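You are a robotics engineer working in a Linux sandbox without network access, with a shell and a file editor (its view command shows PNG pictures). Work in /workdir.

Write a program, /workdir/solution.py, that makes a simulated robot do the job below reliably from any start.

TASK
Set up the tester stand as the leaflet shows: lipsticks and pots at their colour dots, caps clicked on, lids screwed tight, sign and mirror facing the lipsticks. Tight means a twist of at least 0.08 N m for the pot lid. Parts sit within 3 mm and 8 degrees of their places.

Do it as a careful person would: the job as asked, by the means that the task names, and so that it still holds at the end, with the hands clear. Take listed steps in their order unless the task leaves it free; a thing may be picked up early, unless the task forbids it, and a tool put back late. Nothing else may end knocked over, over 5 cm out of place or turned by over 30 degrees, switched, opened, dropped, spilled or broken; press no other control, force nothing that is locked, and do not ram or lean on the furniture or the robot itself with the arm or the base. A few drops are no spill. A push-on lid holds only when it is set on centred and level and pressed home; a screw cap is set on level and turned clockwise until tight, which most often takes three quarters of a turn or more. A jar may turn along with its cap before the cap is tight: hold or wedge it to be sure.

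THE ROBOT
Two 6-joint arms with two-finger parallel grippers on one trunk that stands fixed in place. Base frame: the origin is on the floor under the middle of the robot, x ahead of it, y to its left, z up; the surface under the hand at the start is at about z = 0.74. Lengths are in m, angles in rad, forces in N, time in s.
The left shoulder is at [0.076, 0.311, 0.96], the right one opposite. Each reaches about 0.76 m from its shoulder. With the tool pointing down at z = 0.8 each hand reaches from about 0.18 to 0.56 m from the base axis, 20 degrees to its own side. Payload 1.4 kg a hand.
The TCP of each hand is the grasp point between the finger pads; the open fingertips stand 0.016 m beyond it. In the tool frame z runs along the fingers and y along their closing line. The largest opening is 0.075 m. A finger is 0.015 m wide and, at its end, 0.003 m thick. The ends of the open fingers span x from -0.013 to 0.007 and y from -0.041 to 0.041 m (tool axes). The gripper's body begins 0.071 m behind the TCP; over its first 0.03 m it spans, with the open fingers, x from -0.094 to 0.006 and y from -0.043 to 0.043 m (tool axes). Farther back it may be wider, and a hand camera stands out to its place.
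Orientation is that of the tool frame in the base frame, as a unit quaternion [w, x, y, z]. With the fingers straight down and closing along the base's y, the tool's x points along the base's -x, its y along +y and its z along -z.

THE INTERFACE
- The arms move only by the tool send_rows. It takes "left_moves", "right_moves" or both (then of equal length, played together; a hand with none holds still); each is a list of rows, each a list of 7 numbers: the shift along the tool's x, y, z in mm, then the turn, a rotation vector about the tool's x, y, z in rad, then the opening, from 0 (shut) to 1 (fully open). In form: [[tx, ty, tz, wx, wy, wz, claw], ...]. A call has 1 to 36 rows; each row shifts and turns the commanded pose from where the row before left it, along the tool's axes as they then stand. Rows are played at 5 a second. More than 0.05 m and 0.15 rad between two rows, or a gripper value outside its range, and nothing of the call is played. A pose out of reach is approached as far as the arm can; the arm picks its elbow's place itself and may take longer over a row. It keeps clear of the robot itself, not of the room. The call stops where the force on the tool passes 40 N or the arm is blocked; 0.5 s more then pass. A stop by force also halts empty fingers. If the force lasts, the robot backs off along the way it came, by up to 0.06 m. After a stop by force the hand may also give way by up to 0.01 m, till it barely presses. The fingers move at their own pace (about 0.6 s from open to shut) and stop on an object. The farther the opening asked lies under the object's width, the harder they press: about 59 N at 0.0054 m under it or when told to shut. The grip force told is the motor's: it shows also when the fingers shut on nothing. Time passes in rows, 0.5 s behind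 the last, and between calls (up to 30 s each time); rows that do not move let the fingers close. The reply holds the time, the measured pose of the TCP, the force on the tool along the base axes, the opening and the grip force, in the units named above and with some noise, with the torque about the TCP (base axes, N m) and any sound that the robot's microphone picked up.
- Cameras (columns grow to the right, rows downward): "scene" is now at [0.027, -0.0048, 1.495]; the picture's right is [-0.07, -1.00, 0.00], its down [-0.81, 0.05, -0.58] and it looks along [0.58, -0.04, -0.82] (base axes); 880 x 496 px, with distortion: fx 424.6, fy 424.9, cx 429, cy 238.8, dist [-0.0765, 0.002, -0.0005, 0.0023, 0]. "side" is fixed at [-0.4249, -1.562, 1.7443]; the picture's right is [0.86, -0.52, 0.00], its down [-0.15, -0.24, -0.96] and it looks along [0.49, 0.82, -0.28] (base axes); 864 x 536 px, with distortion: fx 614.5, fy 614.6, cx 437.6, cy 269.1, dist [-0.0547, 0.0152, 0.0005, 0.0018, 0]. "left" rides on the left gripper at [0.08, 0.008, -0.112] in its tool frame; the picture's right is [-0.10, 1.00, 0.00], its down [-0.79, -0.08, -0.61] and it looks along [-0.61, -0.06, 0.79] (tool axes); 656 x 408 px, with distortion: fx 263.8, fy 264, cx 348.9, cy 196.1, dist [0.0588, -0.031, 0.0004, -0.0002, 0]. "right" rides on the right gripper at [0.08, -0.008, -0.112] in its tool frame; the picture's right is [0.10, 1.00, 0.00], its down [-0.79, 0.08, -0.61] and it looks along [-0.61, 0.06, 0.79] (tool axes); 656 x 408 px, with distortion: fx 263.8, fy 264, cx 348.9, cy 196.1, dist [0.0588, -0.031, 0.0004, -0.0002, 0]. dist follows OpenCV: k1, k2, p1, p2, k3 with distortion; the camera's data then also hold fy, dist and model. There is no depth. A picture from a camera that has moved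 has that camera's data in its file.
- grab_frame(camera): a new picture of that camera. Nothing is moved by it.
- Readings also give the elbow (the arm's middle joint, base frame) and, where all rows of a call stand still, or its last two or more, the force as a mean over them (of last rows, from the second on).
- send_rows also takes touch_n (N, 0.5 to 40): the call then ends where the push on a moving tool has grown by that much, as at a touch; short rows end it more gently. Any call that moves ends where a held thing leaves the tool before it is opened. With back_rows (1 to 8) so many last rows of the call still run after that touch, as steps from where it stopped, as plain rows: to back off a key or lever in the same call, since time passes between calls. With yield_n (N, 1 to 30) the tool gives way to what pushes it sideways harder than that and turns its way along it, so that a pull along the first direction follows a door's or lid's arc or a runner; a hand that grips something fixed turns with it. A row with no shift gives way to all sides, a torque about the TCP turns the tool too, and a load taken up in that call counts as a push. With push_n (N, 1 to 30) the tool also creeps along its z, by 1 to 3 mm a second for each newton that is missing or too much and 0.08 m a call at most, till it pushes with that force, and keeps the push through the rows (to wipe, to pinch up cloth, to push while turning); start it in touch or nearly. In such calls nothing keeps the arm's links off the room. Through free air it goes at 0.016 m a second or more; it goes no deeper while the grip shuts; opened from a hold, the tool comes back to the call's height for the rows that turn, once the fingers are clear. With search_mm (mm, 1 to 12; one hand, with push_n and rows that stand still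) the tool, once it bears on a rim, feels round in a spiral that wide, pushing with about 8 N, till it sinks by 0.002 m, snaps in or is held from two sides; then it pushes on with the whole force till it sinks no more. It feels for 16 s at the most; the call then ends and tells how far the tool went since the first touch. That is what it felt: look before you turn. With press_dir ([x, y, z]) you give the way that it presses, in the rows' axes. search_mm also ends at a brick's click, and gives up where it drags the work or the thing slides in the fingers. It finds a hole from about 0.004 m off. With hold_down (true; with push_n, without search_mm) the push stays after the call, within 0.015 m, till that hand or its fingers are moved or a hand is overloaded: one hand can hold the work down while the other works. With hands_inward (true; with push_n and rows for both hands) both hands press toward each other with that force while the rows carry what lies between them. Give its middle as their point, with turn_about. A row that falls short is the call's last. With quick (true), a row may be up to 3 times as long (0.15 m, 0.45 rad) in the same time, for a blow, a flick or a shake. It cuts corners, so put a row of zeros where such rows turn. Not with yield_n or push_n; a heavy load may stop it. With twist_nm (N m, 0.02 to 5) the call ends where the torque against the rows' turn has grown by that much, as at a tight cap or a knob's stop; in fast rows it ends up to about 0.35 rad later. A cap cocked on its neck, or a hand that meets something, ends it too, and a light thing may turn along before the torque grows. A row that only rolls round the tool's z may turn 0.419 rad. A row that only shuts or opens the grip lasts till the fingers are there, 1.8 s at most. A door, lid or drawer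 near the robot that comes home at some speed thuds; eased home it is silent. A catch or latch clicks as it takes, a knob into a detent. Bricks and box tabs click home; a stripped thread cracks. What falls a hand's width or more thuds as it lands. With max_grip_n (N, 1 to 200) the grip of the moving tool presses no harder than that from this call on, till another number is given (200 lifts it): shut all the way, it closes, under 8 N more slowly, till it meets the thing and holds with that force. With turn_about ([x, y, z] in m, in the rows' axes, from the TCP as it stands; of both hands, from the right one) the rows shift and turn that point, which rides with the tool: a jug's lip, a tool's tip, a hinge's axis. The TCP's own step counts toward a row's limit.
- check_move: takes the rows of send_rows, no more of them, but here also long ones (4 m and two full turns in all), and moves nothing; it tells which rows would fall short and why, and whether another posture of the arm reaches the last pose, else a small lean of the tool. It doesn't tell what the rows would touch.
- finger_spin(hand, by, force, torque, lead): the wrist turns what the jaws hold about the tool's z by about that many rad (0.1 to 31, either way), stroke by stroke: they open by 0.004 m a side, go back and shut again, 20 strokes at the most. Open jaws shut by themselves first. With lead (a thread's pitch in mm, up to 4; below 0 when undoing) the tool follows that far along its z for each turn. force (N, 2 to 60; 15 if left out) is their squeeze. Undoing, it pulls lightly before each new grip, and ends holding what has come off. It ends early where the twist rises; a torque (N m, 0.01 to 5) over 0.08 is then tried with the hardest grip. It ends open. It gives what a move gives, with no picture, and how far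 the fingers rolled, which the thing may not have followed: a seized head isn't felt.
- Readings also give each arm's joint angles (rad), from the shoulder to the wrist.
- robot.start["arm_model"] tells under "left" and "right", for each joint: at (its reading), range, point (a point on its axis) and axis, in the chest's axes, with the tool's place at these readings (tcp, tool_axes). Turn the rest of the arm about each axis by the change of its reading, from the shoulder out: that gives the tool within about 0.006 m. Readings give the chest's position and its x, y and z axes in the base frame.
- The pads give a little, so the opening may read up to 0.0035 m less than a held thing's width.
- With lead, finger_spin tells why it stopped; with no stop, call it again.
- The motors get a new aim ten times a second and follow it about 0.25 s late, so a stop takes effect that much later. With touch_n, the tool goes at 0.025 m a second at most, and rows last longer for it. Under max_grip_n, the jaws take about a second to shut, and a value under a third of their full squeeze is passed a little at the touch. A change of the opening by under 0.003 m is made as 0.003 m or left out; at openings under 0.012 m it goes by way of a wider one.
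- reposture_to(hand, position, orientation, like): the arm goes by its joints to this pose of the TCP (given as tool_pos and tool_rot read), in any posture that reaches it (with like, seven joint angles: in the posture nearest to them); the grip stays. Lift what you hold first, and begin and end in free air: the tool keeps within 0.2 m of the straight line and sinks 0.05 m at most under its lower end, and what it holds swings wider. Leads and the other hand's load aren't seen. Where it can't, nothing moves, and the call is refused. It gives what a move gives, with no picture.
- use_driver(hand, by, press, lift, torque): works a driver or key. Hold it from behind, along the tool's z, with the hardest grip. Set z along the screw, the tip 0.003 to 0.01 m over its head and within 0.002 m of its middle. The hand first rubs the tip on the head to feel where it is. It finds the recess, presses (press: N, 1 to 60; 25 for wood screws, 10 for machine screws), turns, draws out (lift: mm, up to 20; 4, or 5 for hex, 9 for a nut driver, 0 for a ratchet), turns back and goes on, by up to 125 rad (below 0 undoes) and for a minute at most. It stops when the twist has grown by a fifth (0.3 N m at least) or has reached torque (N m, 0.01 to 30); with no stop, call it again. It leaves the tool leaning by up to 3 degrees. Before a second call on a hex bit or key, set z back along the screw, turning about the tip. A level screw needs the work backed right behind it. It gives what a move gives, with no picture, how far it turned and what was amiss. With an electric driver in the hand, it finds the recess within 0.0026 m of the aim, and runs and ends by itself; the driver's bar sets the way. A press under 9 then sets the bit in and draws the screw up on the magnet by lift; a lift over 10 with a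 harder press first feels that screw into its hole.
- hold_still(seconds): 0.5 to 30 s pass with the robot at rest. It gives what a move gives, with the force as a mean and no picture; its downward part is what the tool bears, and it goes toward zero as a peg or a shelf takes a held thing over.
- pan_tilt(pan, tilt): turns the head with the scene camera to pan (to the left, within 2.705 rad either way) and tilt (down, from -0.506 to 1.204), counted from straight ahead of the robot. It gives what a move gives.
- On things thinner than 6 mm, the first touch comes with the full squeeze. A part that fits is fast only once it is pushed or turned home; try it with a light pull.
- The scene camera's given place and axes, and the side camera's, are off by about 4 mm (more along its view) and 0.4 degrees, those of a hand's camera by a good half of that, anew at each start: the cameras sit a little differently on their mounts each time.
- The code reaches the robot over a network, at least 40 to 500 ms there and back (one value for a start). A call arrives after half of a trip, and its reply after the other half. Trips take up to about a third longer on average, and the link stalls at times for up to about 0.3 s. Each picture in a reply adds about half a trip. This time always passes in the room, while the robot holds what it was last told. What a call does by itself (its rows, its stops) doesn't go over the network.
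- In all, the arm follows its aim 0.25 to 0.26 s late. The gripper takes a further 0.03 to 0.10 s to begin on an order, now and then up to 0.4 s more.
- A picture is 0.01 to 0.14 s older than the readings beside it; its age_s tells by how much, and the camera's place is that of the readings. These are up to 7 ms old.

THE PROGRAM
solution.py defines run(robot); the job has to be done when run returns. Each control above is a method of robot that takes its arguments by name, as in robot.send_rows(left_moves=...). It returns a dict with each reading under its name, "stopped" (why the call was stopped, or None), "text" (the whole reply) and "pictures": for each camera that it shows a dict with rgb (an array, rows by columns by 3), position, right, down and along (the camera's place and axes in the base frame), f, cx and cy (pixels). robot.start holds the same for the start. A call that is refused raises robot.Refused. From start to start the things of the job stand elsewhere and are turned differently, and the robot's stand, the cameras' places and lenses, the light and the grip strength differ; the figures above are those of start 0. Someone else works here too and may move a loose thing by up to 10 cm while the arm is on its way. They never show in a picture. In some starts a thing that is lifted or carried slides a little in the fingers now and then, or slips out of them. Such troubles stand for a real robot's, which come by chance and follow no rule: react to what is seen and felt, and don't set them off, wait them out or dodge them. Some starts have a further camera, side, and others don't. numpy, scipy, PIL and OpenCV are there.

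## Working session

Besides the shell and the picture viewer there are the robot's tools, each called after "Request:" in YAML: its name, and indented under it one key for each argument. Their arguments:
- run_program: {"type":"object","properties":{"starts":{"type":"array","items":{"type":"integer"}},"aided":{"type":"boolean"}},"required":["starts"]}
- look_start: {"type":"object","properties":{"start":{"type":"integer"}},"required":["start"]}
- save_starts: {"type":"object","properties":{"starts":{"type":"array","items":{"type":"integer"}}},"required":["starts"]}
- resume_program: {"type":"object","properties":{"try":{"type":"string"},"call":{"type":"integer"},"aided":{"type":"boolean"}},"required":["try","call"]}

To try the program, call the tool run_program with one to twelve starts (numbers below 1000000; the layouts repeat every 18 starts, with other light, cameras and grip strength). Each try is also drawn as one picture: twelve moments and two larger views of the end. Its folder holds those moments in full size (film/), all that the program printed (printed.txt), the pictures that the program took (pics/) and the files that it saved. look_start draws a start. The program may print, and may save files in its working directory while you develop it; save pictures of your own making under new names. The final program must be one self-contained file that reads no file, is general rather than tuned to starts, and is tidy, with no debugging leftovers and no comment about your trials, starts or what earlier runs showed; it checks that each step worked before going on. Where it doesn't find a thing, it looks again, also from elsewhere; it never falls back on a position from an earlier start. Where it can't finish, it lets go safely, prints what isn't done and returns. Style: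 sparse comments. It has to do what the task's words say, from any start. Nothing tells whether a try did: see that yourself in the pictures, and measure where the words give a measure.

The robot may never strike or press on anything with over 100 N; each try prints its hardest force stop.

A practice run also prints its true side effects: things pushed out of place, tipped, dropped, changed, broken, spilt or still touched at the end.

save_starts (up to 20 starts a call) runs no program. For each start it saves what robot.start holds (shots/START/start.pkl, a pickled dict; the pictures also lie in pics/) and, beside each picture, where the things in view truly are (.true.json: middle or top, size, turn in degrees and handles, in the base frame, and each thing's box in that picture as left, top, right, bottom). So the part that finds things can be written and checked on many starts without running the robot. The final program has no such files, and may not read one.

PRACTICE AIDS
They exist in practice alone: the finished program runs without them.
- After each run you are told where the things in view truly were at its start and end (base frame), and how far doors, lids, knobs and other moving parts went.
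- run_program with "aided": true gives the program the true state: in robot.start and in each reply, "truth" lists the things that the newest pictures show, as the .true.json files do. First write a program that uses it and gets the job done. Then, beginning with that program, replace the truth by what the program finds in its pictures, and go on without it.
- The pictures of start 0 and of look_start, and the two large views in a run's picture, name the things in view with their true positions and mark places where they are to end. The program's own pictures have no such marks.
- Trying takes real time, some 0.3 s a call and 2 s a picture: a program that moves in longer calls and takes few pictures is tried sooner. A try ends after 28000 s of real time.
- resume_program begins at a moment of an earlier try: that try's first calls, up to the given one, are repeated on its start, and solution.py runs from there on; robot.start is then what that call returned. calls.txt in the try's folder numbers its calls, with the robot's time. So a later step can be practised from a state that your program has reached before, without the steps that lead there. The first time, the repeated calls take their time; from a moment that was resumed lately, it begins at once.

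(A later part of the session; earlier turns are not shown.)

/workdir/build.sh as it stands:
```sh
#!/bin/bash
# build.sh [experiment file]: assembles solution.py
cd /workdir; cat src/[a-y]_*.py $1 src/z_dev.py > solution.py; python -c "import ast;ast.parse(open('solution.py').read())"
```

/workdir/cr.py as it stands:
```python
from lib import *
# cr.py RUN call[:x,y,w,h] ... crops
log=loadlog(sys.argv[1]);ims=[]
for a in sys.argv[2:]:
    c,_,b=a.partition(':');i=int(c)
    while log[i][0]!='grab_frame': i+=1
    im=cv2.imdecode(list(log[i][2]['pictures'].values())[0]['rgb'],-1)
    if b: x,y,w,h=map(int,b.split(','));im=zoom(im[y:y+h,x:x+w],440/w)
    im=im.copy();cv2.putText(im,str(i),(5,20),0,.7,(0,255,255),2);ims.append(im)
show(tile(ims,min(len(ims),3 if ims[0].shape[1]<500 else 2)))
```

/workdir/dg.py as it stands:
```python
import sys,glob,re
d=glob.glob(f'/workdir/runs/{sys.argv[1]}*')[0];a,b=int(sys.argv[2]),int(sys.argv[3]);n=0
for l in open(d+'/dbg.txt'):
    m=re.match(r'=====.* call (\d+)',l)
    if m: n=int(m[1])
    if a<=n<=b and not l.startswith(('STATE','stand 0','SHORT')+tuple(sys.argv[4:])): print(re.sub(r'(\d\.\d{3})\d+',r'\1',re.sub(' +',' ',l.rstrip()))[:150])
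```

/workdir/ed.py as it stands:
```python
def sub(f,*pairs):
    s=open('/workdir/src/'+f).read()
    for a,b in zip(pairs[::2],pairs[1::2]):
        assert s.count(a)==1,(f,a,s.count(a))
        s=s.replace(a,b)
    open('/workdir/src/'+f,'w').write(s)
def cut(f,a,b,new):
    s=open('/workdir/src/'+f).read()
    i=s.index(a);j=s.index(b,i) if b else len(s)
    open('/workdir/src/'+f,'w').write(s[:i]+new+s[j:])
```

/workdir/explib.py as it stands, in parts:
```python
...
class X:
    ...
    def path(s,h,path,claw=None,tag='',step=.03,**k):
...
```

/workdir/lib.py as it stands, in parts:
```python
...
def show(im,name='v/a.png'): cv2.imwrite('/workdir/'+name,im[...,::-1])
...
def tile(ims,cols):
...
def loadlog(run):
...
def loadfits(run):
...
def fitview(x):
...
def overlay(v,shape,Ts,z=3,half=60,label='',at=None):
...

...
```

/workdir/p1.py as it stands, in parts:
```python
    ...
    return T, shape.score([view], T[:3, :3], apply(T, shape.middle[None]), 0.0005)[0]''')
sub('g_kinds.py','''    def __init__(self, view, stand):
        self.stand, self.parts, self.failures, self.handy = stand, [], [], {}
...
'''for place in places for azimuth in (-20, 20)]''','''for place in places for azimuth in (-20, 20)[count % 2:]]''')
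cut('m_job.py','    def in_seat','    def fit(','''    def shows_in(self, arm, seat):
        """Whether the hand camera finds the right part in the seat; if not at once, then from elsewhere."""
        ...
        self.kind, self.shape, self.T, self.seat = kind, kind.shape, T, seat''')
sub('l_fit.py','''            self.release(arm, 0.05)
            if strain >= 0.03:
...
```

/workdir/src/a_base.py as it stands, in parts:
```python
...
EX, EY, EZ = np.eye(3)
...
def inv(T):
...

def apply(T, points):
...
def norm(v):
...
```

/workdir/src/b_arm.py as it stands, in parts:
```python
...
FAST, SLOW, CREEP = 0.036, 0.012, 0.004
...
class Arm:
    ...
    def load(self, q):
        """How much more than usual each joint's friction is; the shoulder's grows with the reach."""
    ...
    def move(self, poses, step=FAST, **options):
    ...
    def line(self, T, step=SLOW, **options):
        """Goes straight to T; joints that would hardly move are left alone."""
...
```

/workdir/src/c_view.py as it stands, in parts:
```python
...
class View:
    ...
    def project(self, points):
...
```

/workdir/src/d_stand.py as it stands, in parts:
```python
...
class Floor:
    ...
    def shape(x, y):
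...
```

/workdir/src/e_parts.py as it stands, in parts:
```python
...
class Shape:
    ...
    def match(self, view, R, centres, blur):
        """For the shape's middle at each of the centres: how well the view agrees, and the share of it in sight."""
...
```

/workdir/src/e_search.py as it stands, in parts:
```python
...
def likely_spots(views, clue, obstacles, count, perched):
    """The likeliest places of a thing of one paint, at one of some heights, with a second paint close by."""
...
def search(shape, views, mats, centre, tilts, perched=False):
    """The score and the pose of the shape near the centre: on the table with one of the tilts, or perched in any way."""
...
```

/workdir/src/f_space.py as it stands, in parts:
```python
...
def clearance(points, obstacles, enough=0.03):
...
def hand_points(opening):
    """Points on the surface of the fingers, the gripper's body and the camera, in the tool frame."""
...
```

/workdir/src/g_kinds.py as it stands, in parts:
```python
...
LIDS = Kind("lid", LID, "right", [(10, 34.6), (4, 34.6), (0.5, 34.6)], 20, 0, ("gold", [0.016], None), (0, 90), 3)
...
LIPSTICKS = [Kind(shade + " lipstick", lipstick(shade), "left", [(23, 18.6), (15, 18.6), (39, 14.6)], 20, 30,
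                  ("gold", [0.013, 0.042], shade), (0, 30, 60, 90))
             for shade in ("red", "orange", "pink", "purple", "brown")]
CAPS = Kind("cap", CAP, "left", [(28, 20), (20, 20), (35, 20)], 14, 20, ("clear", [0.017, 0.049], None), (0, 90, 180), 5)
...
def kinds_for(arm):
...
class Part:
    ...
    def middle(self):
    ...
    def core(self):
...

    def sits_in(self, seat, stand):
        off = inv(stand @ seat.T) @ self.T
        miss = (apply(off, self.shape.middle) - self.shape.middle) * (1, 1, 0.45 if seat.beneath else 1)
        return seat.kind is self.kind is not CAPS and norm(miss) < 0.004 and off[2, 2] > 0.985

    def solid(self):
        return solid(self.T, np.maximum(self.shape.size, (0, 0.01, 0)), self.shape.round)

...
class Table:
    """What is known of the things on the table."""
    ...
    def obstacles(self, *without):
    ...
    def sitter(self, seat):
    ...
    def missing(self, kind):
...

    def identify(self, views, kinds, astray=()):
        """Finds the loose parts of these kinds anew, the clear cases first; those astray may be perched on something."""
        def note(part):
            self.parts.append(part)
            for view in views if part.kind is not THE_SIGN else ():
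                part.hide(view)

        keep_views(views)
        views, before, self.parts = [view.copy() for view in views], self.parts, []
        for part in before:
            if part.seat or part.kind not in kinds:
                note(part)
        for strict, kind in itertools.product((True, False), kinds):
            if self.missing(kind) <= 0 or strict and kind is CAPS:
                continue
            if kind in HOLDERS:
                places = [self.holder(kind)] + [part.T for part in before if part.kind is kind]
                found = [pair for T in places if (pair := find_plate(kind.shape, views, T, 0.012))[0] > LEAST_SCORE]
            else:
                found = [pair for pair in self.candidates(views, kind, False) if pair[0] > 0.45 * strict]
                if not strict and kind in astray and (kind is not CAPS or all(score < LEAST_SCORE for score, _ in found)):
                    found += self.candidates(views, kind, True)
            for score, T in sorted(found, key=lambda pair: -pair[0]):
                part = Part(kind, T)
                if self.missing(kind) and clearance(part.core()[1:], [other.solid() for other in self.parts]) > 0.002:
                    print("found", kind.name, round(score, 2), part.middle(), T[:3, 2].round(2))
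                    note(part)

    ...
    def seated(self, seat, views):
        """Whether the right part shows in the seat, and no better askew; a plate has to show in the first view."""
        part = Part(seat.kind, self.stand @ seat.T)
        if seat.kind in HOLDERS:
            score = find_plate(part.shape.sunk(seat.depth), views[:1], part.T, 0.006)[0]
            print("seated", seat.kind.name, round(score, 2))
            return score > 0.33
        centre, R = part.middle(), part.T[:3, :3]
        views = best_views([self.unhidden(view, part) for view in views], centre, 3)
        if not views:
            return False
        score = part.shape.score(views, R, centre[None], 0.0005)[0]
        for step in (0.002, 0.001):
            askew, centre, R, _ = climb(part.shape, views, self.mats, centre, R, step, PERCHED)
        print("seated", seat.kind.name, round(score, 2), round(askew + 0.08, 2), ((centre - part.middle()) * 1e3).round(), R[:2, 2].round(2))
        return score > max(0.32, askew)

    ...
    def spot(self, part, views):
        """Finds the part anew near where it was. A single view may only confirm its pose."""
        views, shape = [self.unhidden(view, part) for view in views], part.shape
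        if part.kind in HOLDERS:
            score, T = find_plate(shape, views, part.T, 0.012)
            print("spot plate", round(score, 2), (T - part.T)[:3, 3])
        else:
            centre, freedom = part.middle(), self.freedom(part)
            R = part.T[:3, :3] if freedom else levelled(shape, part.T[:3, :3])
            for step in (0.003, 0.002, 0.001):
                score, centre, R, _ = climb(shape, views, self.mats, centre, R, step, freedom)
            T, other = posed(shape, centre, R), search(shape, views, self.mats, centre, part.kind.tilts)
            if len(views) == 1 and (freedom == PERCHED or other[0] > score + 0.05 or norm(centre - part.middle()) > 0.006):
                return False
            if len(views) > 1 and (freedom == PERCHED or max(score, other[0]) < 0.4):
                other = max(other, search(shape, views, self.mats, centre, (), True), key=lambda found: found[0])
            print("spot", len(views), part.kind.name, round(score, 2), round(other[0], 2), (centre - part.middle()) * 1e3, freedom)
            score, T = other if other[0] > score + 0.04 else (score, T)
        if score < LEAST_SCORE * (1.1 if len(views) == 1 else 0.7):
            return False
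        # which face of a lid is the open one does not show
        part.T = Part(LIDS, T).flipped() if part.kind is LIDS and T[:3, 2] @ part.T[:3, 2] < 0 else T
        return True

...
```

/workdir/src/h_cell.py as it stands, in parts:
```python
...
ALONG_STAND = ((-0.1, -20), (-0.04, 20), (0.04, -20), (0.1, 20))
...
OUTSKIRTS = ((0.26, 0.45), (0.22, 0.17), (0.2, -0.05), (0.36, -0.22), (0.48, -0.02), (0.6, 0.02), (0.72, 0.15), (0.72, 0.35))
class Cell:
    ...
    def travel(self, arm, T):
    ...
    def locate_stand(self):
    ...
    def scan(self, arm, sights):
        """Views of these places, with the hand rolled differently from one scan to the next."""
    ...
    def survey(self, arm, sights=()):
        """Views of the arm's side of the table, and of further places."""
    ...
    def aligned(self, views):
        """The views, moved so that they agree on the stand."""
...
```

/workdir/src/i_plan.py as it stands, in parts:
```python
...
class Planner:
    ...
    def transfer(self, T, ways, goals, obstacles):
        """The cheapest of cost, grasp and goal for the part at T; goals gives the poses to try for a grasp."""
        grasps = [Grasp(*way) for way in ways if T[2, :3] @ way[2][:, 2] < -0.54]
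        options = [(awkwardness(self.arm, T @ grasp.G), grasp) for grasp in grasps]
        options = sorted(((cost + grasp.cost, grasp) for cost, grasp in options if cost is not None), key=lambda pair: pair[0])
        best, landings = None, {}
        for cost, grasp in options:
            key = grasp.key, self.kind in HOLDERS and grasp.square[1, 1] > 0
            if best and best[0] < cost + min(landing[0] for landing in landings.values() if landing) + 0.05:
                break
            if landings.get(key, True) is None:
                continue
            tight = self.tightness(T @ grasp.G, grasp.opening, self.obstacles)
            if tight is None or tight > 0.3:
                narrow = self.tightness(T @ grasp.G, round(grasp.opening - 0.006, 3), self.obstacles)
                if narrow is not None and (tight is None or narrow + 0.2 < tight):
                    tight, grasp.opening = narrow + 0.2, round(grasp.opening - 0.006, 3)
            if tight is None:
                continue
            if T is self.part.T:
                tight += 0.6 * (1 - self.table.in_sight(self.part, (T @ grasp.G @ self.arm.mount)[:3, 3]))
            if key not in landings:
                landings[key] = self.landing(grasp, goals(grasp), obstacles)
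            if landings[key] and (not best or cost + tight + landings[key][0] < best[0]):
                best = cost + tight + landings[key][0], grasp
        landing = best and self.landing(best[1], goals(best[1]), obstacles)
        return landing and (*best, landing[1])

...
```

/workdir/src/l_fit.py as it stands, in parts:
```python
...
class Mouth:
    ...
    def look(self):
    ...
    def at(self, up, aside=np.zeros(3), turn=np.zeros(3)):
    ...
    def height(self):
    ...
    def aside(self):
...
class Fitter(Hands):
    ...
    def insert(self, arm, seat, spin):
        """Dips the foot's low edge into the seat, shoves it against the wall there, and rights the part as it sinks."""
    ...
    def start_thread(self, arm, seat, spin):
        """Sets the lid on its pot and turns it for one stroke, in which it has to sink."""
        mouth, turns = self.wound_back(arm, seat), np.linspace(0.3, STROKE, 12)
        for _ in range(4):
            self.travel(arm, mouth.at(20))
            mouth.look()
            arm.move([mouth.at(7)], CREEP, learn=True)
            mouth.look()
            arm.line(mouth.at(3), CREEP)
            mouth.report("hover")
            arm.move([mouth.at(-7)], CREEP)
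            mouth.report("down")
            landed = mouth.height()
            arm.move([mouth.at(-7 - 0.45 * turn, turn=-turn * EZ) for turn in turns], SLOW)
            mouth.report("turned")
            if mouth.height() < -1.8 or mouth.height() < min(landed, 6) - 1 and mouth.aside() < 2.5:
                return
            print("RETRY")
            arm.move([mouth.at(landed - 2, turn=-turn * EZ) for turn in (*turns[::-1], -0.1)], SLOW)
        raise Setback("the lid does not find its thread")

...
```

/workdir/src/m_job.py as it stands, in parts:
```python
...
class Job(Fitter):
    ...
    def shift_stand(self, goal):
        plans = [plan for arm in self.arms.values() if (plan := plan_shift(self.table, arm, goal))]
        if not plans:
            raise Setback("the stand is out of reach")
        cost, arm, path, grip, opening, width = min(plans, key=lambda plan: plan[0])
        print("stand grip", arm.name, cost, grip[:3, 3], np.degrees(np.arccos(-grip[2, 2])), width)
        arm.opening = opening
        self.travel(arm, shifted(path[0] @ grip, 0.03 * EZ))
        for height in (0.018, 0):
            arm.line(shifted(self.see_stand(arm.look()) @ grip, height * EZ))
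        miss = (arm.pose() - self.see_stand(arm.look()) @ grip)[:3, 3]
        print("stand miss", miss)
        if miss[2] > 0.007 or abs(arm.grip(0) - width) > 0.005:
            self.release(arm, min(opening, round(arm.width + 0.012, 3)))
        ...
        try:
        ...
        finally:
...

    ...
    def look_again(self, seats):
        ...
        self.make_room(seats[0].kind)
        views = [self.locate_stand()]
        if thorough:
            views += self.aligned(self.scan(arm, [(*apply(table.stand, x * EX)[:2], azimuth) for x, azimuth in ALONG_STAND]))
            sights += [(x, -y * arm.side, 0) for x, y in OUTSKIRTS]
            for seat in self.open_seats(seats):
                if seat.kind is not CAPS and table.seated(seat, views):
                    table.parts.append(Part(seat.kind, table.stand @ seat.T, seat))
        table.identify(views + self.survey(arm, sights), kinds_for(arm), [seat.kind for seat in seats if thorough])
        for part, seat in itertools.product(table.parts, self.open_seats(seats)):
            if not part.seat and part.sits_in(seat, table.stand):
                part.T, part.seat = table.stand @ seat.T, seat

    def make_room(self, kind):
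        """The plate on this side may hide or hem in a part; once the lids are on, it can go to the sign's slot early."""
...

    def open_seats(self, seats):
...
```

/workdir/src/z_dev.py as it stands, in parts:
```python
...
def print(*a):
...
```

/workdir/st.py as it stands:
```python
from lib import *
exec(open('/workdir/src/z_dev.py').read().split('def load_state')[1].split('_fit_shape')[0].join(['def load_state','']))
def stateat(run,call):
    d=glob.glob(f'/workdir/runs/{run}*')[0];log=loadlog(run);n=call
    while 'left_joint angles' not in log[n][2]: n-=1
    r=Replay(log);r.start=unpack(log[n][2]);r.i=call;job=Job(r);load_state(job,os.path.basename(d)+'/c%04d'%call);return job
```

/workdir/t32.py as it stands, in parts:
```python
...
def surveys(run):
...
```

```bash
cd /workdir; python dg.py 043_start9 95 114 2>/dev/null | head -30; python dg.py 043_start9 414 421 | head; python cr.py 043_start9 99 101 103 105 107 109; grep -c RETRY runs/04[01]*/dbg.txt | tr '\n' ' '; for f in runs/04[01]*/dbg.txt; do awk '/^=====/{k=$2} /^RETRY/{if(k=="lid")n++} END{printf "%d ", n}' $f; done
```

```text
===== purple lipstick left call 97 229.1
spot 1 purple lipstick 0.54 0.58 [-2. -1. 0.] 0
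take purple lipstick 1.57 True lean -25.0 skew 0.0 0.033 0.023
sharpen 0.54 1.0 [6.726 0.725 0.316]
sharpen 0.48 1.0 [ 3.138 -0.744 0.294]
miss [-4.2 -3. 0.1 -0.7 -0.4 3.9]
sharpen 0.55 1.0 [-3.578 0.034 -0.228]
sharpen 0.53 1.0 [2.851 0.126 0.173]
miss [-2.5 -0.6 2.4 7. -5.6 10.1]
width 0.001 0.0
SETBACK the grip missed the purple lipstick call 113
seated orange lipstick 0.11 0.14 [-2. 3. -9.] [-0.2 0.1]
seated pink lipstick 0.13 0.23 [-3. 2. -9.] [-0.29 0.17]
seated purple lipstick 0.1 0.18 [ -4. 1. -15.] [-0.69 0.23]
found sign 0.5 [0.665 0.192 0.796 ] [0. 0. 1.]
found red lipstick 0.53 [0.538 0.17 0.78 ] [0. 0. 1.]
found pink lipstick 0.53 [0.476 0.12 0.78 ] [0. 0. 1.]
found purple lipstick 0.53 [0.539 0.221 0.78 ] [0. 0. 1.]
found orange lipstick 0.6 [0.334 0.211 0.774] [0. 0. 1.]
found brown lipstick 0.57 [0.391 0.191 0.774] [0. 0. 1.]
found cap 0.76 [0.622 0.283 0.756] [-0.15 0.99 0. ]
found cap 0.73 [0.587 0.219 0.756] [-0.2 0.98 0. ]
found cap 0.71 [0.598 0.169 0.767] [0. 0. 1.]
found cap 0.62 [0.597 0.113 0.767] [0. 0. 1.]
found cap 0.52 [0.538 0.078 0.75 ] [0. 1. 0.]
===== cap left call 414 948.0
REFUSED reposture_to it found no way there; nothing moved
SETBACK the arm was stopped on its way: the arm fell short call 420
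found sign 0.42 [0.663 0.193 0.796 ] [0. 0. 1.]
found red lipstick 0.55 [0.539 0.17 0.78 ] [0. 0. 1.]
found brown lipstick 0.59 [0.392 0.192 0.774] [0. 0. 1.]
found cap 0.77 [0.622 0.283 0.756] [-0.1 1. 0. ]
found cap 0.6 [0.309 0.253 0.75 ] [-0.39 -0.92 0. ]
found cap 0.55 [0.54 0.076 0.75 ] [0.2 0.98 0. ]
runs/040_start10/dbg.txt:24 runs/040_start11/dbg.txt:50 runs/040_start3/dbg.txt:38 runs/040_start5/dbg.txt:28 runs/040_start8/dbg.txt:35 runs/040_start9/dbg.txt:41 runs/041_start18/dbg.txt:7 runs/041_start19/dbg.txt:4 runs/041_start20/dbg.txt:7 runs/041_start30/dbg.txt:4 runs/041_start31/dbg.txt:2 runs/041_start32/dbg.txt:11 runs/041_start33/dbg.txt:0 runs/041_start34/dbg.txt:7 runs/041_start35/dbg.txt:130 0 0 0 0 0 0 1 1 0 1 0 0 0 0 101 
```

View /workdir/v/a.png

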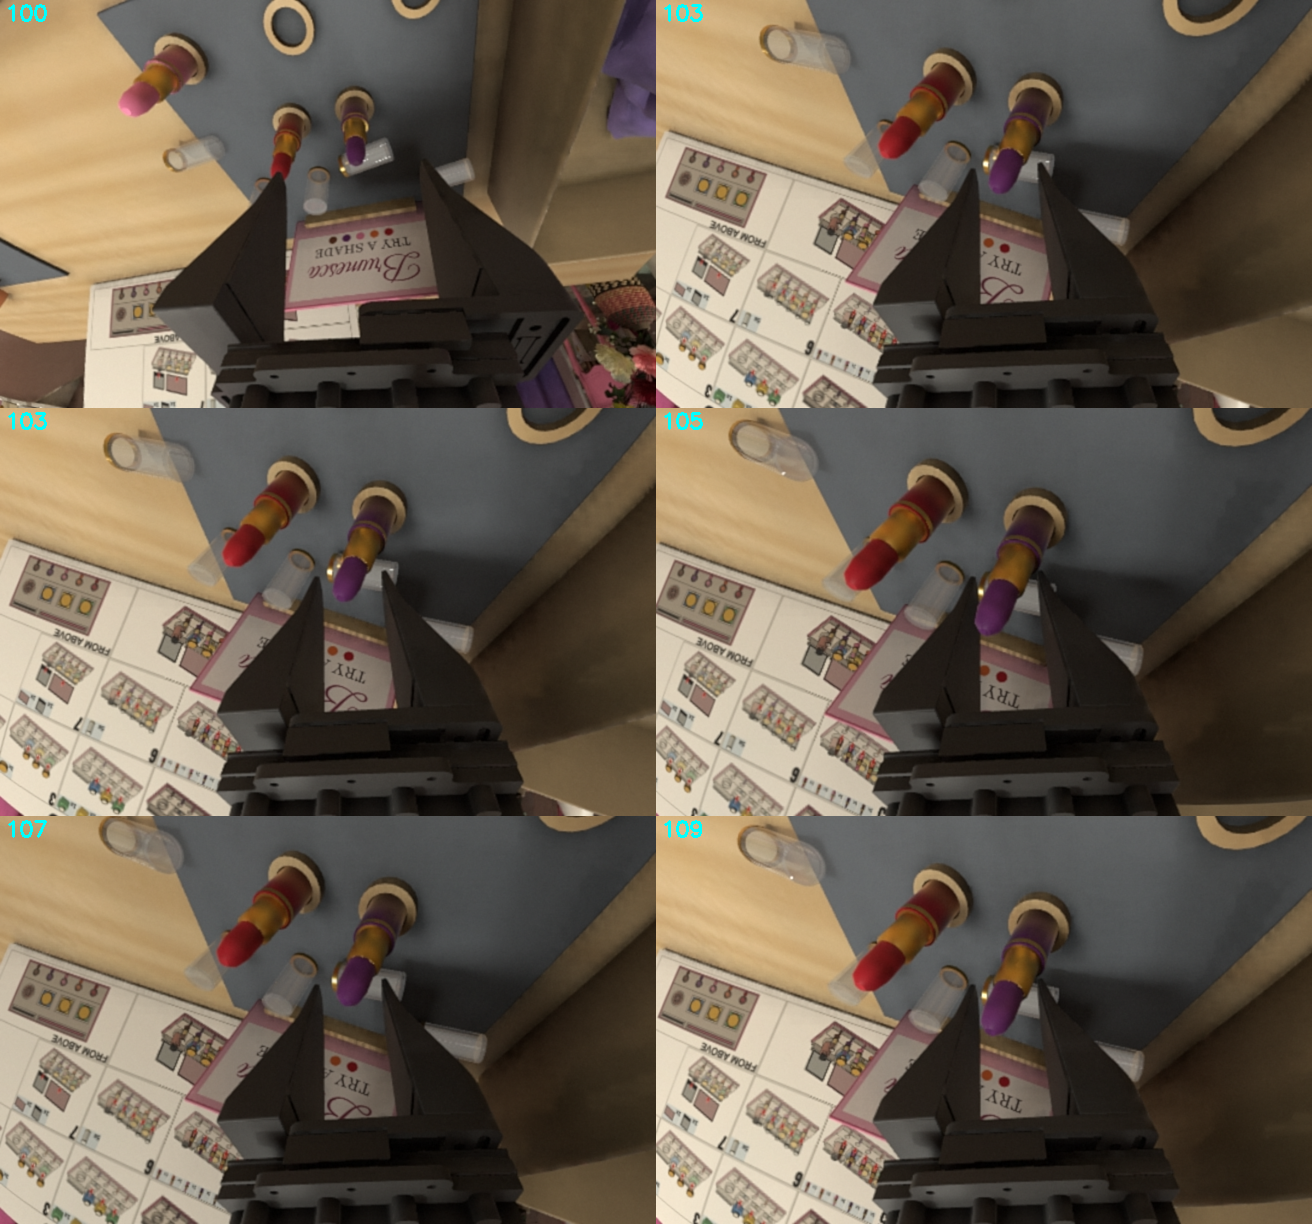

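```bash
cd /workdir; cat > t43.py <<'E'
from lib import *
F=[x for x in loadfits('043_start9') if 95<x['call']<112];ims=[]
for x in F:
    v=fitview(x);im=overlay(v,x['shape'],[x['T0'],x['T']],3,80,str(x['call']))
    print(x['call'],x['T'][:3,3],x['T'][:3,2],v.tool[:3,3],v.tool[:3,2],v.tool[:3,0],v.project(apply(v.tool,np.array([0,0,.01]))),v.project(apply(x['T'],.025*EZ)),v.q)
    ims.append(im)
show(tile(ims,2))
E
python t43.py; python - <<'E'
import sys;sys.path.insert(0,'/workdir')
from lib import *
log=loadlog('043_start9')
for i in range(104,113): print(i,log[i][0],log[i][2].get('left_tool_pos'),log[i][2].get('left_force'),log[i][2].get('left_gripper_width'))
print(log[420][2]['text'][:900]);print(log[419][2]['text'][:900])
E
```

```text
103 [0.5859 0.2103 0.7517] [-0.6512  0.1601  0.7418] [0.5571 0.221  0.7985] [ 0.2737 -0.2708 -0.9229] [-0.9465 -0.2466 -0.2083] [351.0795 180.222 ] [352.8171 166.1474] [0.0682 0.9108 1.264  0.6211 1.3599 0.368 ]
105 [0.5889 0.2096 0.7519] [-0.6469  0.1582  0.746 ] [0.5655 0.2182 0.7779] [ 0.2714 -0.2893 -0.9179] [-0.9475 -0.2479 -0.2021] [351.0795 180.222 ] [346.3154 186.8666] [0.0676 0.9839 1.2159 0.595  1.3401 0.37  ]
107 [0.5852 0.2094 0.7516] [-0.6454  0.1646  0.7459] [0.5675 0.2179 0.7956] [ 0.2706 -0.2894 -0.9181] [-0.948  -0.2458 -0.202 ] [351.0795 180.222 ] [357.6271 158.0621] [0.0676 0.9612 1.1798 0.6541 1.34   0.368 ]
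109 [0.5882 0.2094 0.752 ] [-0.6502  0.17    0.7405] [0.5662 0.2172 0.7811] [ 0.2686 -0.2942 -0.9172] [-0.9484 -0.2473 -0.1984] [351.0795 180.222 ] [350.2729 181.629 ] [0.0705 0.9842 1.2029 0.6108 1.3349 0.37  ]
104 send_rows [0.5688, 0.212, 0.7782] [-7.5, 0.7, 2.1] 0.0334
105 grab_frame None None None
106 send_rows [0.5705, 0.2119, 0.7971] [-0.1, 0.7, -3.1] 0.0334
107 grab_frame None None None
108 send_rows [0.569, 0.2095, 0.7812] [1.1, 0.5, 3.0] 0.0334
109 grab_frame None None None
110 send_rows [0.5684, 0.2095, 0.7802] [-0.2, 0.7, 1.9] 0.001
111 send_rows [0.5687, 0.2095, 0.7807] [2.0, 0.2, 1.1] 0.001
112 send_rows [0.5687, 0.2096, 0.7806] [2.8, -0.3, 1.0] 0.0149
clock: 960.1
left_tool_pos: [0.2516, 0.268, 0.8934]
left_tool_rot: [0.213, 0.21, 0.954, 0.035]
left_force: [-2.8, 2.7, -2.0]
left_wrist_torque: [0.01, 0.06, -0.07]
left_gripper_width: 0.075
left_gripper_force: 0.1
left_joint angles: [0.286, -0.52, 0.0, 2.573, 0.663, 1.669, -0.168]
left_elbow: [-0.0472, 0.331, 1.189]
left hand out of reach, approached as far as the arm can: row 10 (row 10: the arm would meet the robot's body; short by 0.004 m and 0.105 rad)
right_tool_pos: [0.2392, -0.5115, 0.9679]
right_tool_rot: [0.007, 0.369, 0.929, -0.017]
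right_force: [0.8, 0.9, -0.4]
right_wrist_torque: [-0.01, 0.01, 0.0]
right_gripper_width: 0.0623
right_gripper_force: 0.1
right_joint angles: [-0.84, 0.161, 0.0, 1.695, 1.258, 1.595, -0.084]
right_elbow: [0.102, -0.3461, 1.221]
left joints allow a turn about the tool's z of: [2.094, 0.0]
chest position: [-0.0, 0.0001, 0.9601]
chest axes: [[1.0, 0.0,
taken
```

View /workdir/v/a.png

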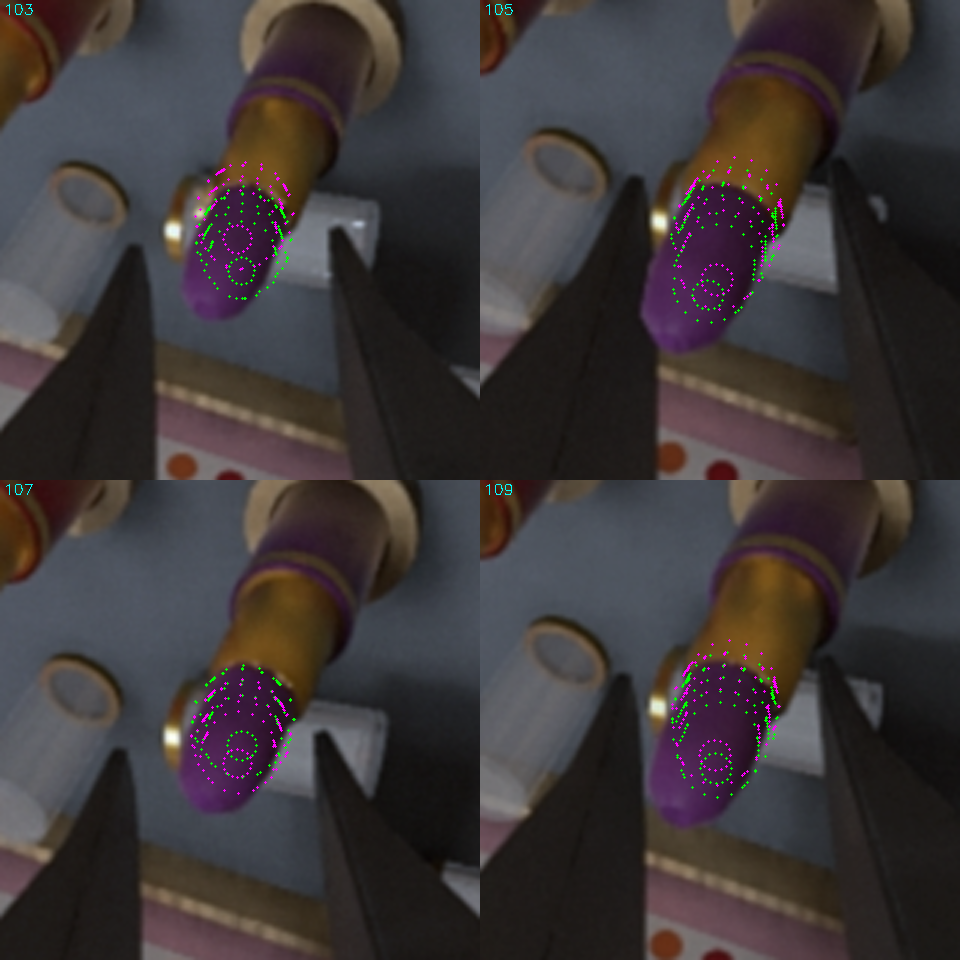

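```bash
cd /workdir; grep ^found runs/043_start9/dbg.txt | head -12; grep ^found runs/042_start9/dbg.txt | head -7; cat > t44.py <<'E'
from t32 import *
run='043_start9';d=glob.glob(f'runs/{run}')[0]
st=pickle.load(open(sorted(glob.glob(d+'/*.state'))[0],'rb'))
t=Table(st['stands'][0]);t.__dict__.update({k:v for k,v in st['table'].items() if k!='stand'});t.parts=[]
keep_views=lambda v:0
import lib;lib.keep_views=keep_views
a=next(surveys(run))[1]
k=LIPSTICKS[3]
for spot in likely_spots(a,k.clue,t.obstacles(),4,False):
    s,T=search(k.shape,a,t.mats,spot,k.tilts);print(spot,s,apply(T,k.shape.middle),T[:3,2],[np.round(np.ravel(k.shape.match(v,T[:3,:3],apply(T,k.shape.middle)[None],.0005)),2).tolist() for v in a])
show(tile([cv2.resize(v.rgb,(656,408)) for v in a],2))
E
python t44.py
```

```text
found sign 0.46 [0.667  0.1932 0.796 ] [0. 0. 1.]
found red lipstick 0.55 [0.539 0.17  0.78 ] [0. 0. 1.]
found pink lipstick 0.49 [0.476 0.121 0.78 ] [0. 0. 1.]
found purple lipstick 0.52 [0.54  0.221 0.78 ] [0. 0. 1.]
found orange lipstick 0.58 [0.333 0.211 0.774] [0. 0. 1.]
found brown lipstick 0.54 [0.392 0.191 0.774] [0. 0. 1.]
found cap 0.81 [0.626 0.285 0.756] [-0.1  1.   0. ]
found cap 0.61 [0.584 0.218 0.756] [-0.1  1.   0. ]
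found cap 0.59 [0.6    0.168  0.7675] [0. 0. 1.]
found cap 0.58 [0.599  0.113  0.7675] [0. 0. 1.]
found cap 0.5 [0.541 0.062 0.75 ] [0.27 0.96 0.  ]
found mirror 0.52 [ 0.654 -0.417  0.796] [0. 0. 1.]
found sign 0.49 [0.665  0.1922 0.796 ] [0. 0. 1.]
found red lipstick 0.54 [0.536 0.171 0.78 ] [0. 0. 1.]
found pink lipstick 0.48 [0.475 0.122 0.78 ] [0. 0. 1.]
found purple lipstick 0.53 [0.538 0.222 0.78 ] [0. 0. 1.]
found orange lipstick 0.55 [0.333 0.211 0.774] [0. 0. 1.]
found brown lipstick 0.53 [0.389 0.191 0.774] [0. 0. 1.]
found cap 0.83 [0.624 0.286 0.756] [-0.1  1.   0. ]
[0.552 0.224 0.753] 0.5200447085484341 [0.54  0.221 0.78 ] [0. 0. 1.] [[0.53, 1.0], [0.0, 0.0], [0.47, 1.0], [0.57, 1.0], [0.0, 0.0], [0.57, 0.98]]
[0.532 0.212 0.782] 0.5200447085484341 [0.54  0.221 0.78 ] [0. 0. 1.] [[0.53, 1.0], [0.0, 0.0], [0.47, 1.0], [0.57, 1.0], [0.0, 0.0], [0.57, 0.98]]
[0.532 0.172 0.782] 0.2539721136920712 [0.539 0.17  0.78 ] [0. 0. 1.] [[0.27, 1.0], [0.29, 1.0], [0.24, 1.0], [0.26, 0.82], [0.15, 0.49], [0.22, 0.64]]
[0.396 0.188 0.753] 0.24940441825071444 [0.392 0.191 0.774] [0. 0. 1.] [[0.31, 1.0], [0.26, 1.0], [0.2, 1.0], [0.0, 0.0], [0.0, 0.0], [0.0, 0.0]]
```

```bash
cd /workdir; python - <<'E'
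from ed import *
sub('g_kinds.py',
'''other[0] > score + 0.05 or''','''other[0] > score + 0.04 or''',
'''        return score > max(0.32, askew)''','''        return score > max(0.34, askew)''',
'''    def identify(self, views, kinds, astray=()):
        """Finds the loose parts of these kinds anew, the clear cases first; those astray may be perched on something."""
''','''    def identify(self, views, kinds, seats=()):
        """Finds the loose parts of these kinds anew, the clear cases first. A part for one of the seats may have
        fallen into it, or be perched on something."""
''',
'''            if self.missing(kind) <= 0 or strict and kind is CAPS:
                continue
''','''            astray = [seat for seat in seats if seat.kind is kind and not strict]
            for seat in astray:
                if kind is not CAPS and self.missing(kind) and self.seated(seat, views):
                    note(Part(kind, self.stand @ seat.T, seat))
            if self.missing(kind) <= 0 or strict and kind is CAPS:
                continue
''',
'''                if not strict and kind in astray and (kind''','''                if astray and (kind''',
'''                    note(part)

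    def without_glare''','''                    part.settle(astray, self.stand)
                    note(part)

    def without_glare''')
cut('g_kinds.py','    def sits_in','    def solid','''    def settle(self, seats, stand):
        """Takes the part as seated if it sits straight in one of the seats."""
        for seat in seats if self.kind is not CAPS else ():
            off = inv(stand @ seat.T) @ self.T
            if norm((apply(off, self.shape.middle) - self.shape.middle) * (1, 1, 0.45 if seat.beneath else 1)) < 0.004 and off[2, 2] > 0.985:
                self.T, self.seat = stand @ seat.T, seat

''')
cut('m_job.py','            for seat in self.open_seats(seats):\n                if seat.kind is not CAPS and table.seated','    def make_room','''            for seat in self.open_seats(seats):
                if seat.kind is LIDS and not table.seated(seat.beneath, views) and not table.seated(seat, views):
                    table.parts.remove(table.sitter(seat.beneath))
        table.identify(views + self.survey(arm, sights), kinds_for(arm), self.open_seats(seats) if thorough else ())

''')
sub('m_job.py','miss[2] > 0.007','miss[2] > 0.008')
sub('i_plan.py',
'''@ self.arm.mount)[:3, 3]))
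''','''@ self.arm.mount)[:3, 3]))
                tight -= 600 * clearance(apply(T @ grasp.G, hand_points(grasp.width)), self.obstacles, 0.001) - 0.6
''')
sub('l_fit.py',
'''        """Sets the lid on its pot and turns it for one stroke, in which it has to sink."""''',
'''        """Sets the lid on its pot and turns it for one stroke; if it does not sink, it is turned back and set on anew."""''',
'''        for _ in range(4):
            self.travel(arm, mouth.at(20))
            mouth.look()
            arm.move([mouth.at(7)], CREEP, learn=True)
            mouth.look()
            arm.line(mouth.at(3), CREEP)''','''        for last in (False, False, True):
            self.travel(arm, mouth.at(20))
            mouth.look()
            arm.move([mouth.at(7)], CREEP, learn=True)
            mouth.look()
            arm.line(mouth.at(3), CREEP)''',
'''mouth.height() < min(landed, 6) - 1 and mouth.aside() < 2.5:''','''mouth.height() < (5 if last else min(landed, 6) - 1) and mouth.aside() < 2.5:''')
E
grep -n "def identify" -A36 src/g_kinds.py; grep -h "turned \[" runs/043_start1[56]/dbg.txt | head -30
```

```text
150:    def identify(self, views, kinds, seats=()):
151-        """Finds the loose parts of these kinds anew, the clear cases first. A part for one of the seats may have
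152-        fallen into it, or be perched on something."""
153-        def note(part):
154-            self.parts.append(part)
155-            for view in views if part.kind is not THE_SIGN else ():
156-                part.hide(view)
157-
158-        keep_views(views)
159-        views, before, self.parts = [view.copy() for view in views], self.parts, []
160-        for part in before:
161-            if part.seat or part.kind not in kinds:
162-                note(part)
163-        for strict, kind in itertools.product((True, False), kinds):
164-            astray = [seat for seat in seats if seat.kind is kind and not strict]
165-            for seat in astray:
166-                if kind is not CAPS and self.missing(kind) and self.seated(seat, views):
167-                    note(Part(kind, self.stand @ seat.T, seat))
168-            if self.missing(kind) <= 0 or strict and kind is CAPS:
169-                continue
170-            if kind in HOLDERS:
171-                places = [self.holder(kind)] + [part.T for part in before if part.kind is kind]
172-                found = [pair for T in places if (pair := find_plate(kind.shape, views, T, 0.012))[0] > LEAST_SCORE]
173-            else:
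174-                found = [pair for pair in self.candidates(views, kind, False) if pair[0] > 0.45 * strict]
175-                if astray and (kind is not CAPS or all(score < LEAST_SCORE for score, _ in found)):
176-                    found += self.candidates(views, kind, True)
177-            for score, T in sorted(found, key=lambda pair: -pair[0]):
178-                part = Part(kind, T)
179-                if self.missing(kind) and clearance(part.core()[1:], [other.solid() for other in self.parts]) > 0.002:
180-                    print("found", kind.name, round(score, 2), part.middle(), T[:3, 2].round(2))
181-                    part.settle(astray, self.stand)
182-                    note(part)
183-
184-    def without_glare(self, view, keep_stand):
185-        """The view without what a clear cap could be mistaken for."""
186-        view = view.copy()
    turned [ 5.1 -0.3 -0.9] [ -24.   -3. 2692.] [4.8 3.6 1.6] 0.0339
    turned [ 3.9  0.2 -1.5] [ -30.   -8. 2688.] [4.  3.  0.9] 0.0339
    turned [ 2.2  0.4 -1.5] [ -20.   -5. 2694.] [3.8 4.3 1.9] 0.0339
    turned [ 2.  -0.2 -1.4] [ -17.   -5. 2692.] [4.2 3.3 1.3] 0.0339
    turned [ 2.1 -0.3 -1.1] [ -16.   -6. 2695.] [3.9 3.6 1.9] 0.0339
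    turned [ 1.1 -0.3 -1.4] [  -9.    0. 2693.] [4.6 3.  1.2] 0.0339
    turned [ 0.3 -0.7 -1.4] [ -10.   -1. 2695.] [3.9 3.8 1.9] 0.0339
    turned [-0.1 -0.3 -1.6] [  -4.    2. 2696.] [3.3 3.1 1.2] 0.0339
    turned [ 1.6 -0.3 -1.1] [ -16.   -0. 2696.] [4.1 2.4 1.9] 0.0335
    turned [-1.5 -1.1 -1.4] [  -9.    7. 2699.] [3.5 3.3 1.9] 0.0335
    turned [ 0.9 -0.9 -1.1] [ -11.   -1. 2693.] [3.1 2.6 3.1] 0.0335
    turned [-1.4 -1.4 -1.1] [  -5.    9. 2700.] [3.4 4.6 2.3] 0.0335
    turned [-2.1 -1.2  5.5] [  -3.   -3. 2696.] [2.2 1.7 5.1] 0.0331
    turned [ 2.1 -3.7  5.5] [ -17.    3. 2694.] [3.6 1.9 4.7] 0.0331
    turned [ 0.9 -2.9  5. ] [ -12.    2. 2698.] [2.9 1.8 5.4] 0.0331
    turned [ 3.  -2.6  5.3] [ -22.   -1. 2696.] [2.9 1.5 5.4] 0.0331
    turned [ 2.4 -0.1 -1.8] [ -17.   -5. 2695.] [3.  3.  1.6] 0.0335
    turned [ 0.8 -1.4  1.9] [ -12.   -3. 2699.] [3.  2.7 4.2] 0.034
    turned [-1.1 -1.4  1.7] [ -10.    3. 2703.] [3.2 1.7 4.2] 0.034
    turned [ 0.1 -1.7  1.6] [  -9.    7. 2702.] [4.  2.8 3.8] 0.034
    turned [ 0.8 -1.4  2. ] [ -12.    4. 2702.] [3.4 1.9 4.4] 0.034
    turned [-1.8 -1.6  1.7] [ -14.    7. 2701.] [2.7 3.1 4.7] 0.034
    turned [ 1.9 -1.5  2. ] [ -27.   -3. 2697.] [2.8 2.8 3.7] 0.034
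    turned [ 2.2 -1.8  2.3] [ -26.   -3. 2694.] [3.6 2.5 4. ] 0.0337
    turned [ 2.1 -1.3  2. ] [ -20.   -4. 2696.] [2.8 1.8 4.5] 0.0337
```

```bash
cd /workdir; python - <<'E'
from ed import *
sub('g_kinds.py',
'''                if self.missing(kind) and clearance(part.core()[1:], [other.solid() for other in self.parts]) > 0.002:
                    print("found", kind.name, round(score, 2), part.middle(), T[:3, 2].round(2))
                    part.settle(astray, self.stand)
''','''                part.settle([seat for seat in astray if not self.sitter(seat)], self.stand)
                if self.missing(kind) and (part.seat or clearance(part.core()[1:], [other.solid() for other in self.parts]) > 0.002):
                    print("found", kind.name, round(score, 2), part.middle(), T[:3, 2].round(2), bool(part.seat))
''')
cut('m_job.py','        views = [self.locate_stand()]\n        if thorough','    def make_room','''        views, suspect = [self.locate_stand()], self.open_seats(seats) if thorough else []
        if thorough:
            views += self.aligned(self.scan(arm, [(*apply(table.stand, x * EX)[:2], azimuth) for x, azimuth in ALONG_STAND]))
            sights += [(x, -y * arm.side, 0) for x, y in OUTSKIRTS]
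        for seat in [seat for seat in suspect if seat.kind is LIDS]:
            if not table.seated(seat.beneath, views) and not table.seated(seat, views):
                table.parts.remove(table.sitter(seat.beneath))
                suspect.append(seat.beneath)
        table.identify(views + self.survey(arm, sights), kinds_for(arm), suspect)

''')
sub('l_fit.py','''mouth.height() < (5 if last else min(landed, 6) - 1) and mouth.aside() < 2.5:''','''mouth.height() < (5 if last else min(landed, 6) - 1) and mouth.aside() < 2.5 + last:''')
E
./build.sh; mkdir -p old/v44; cp src/*.py old/v44
```

```text
(no output)
```

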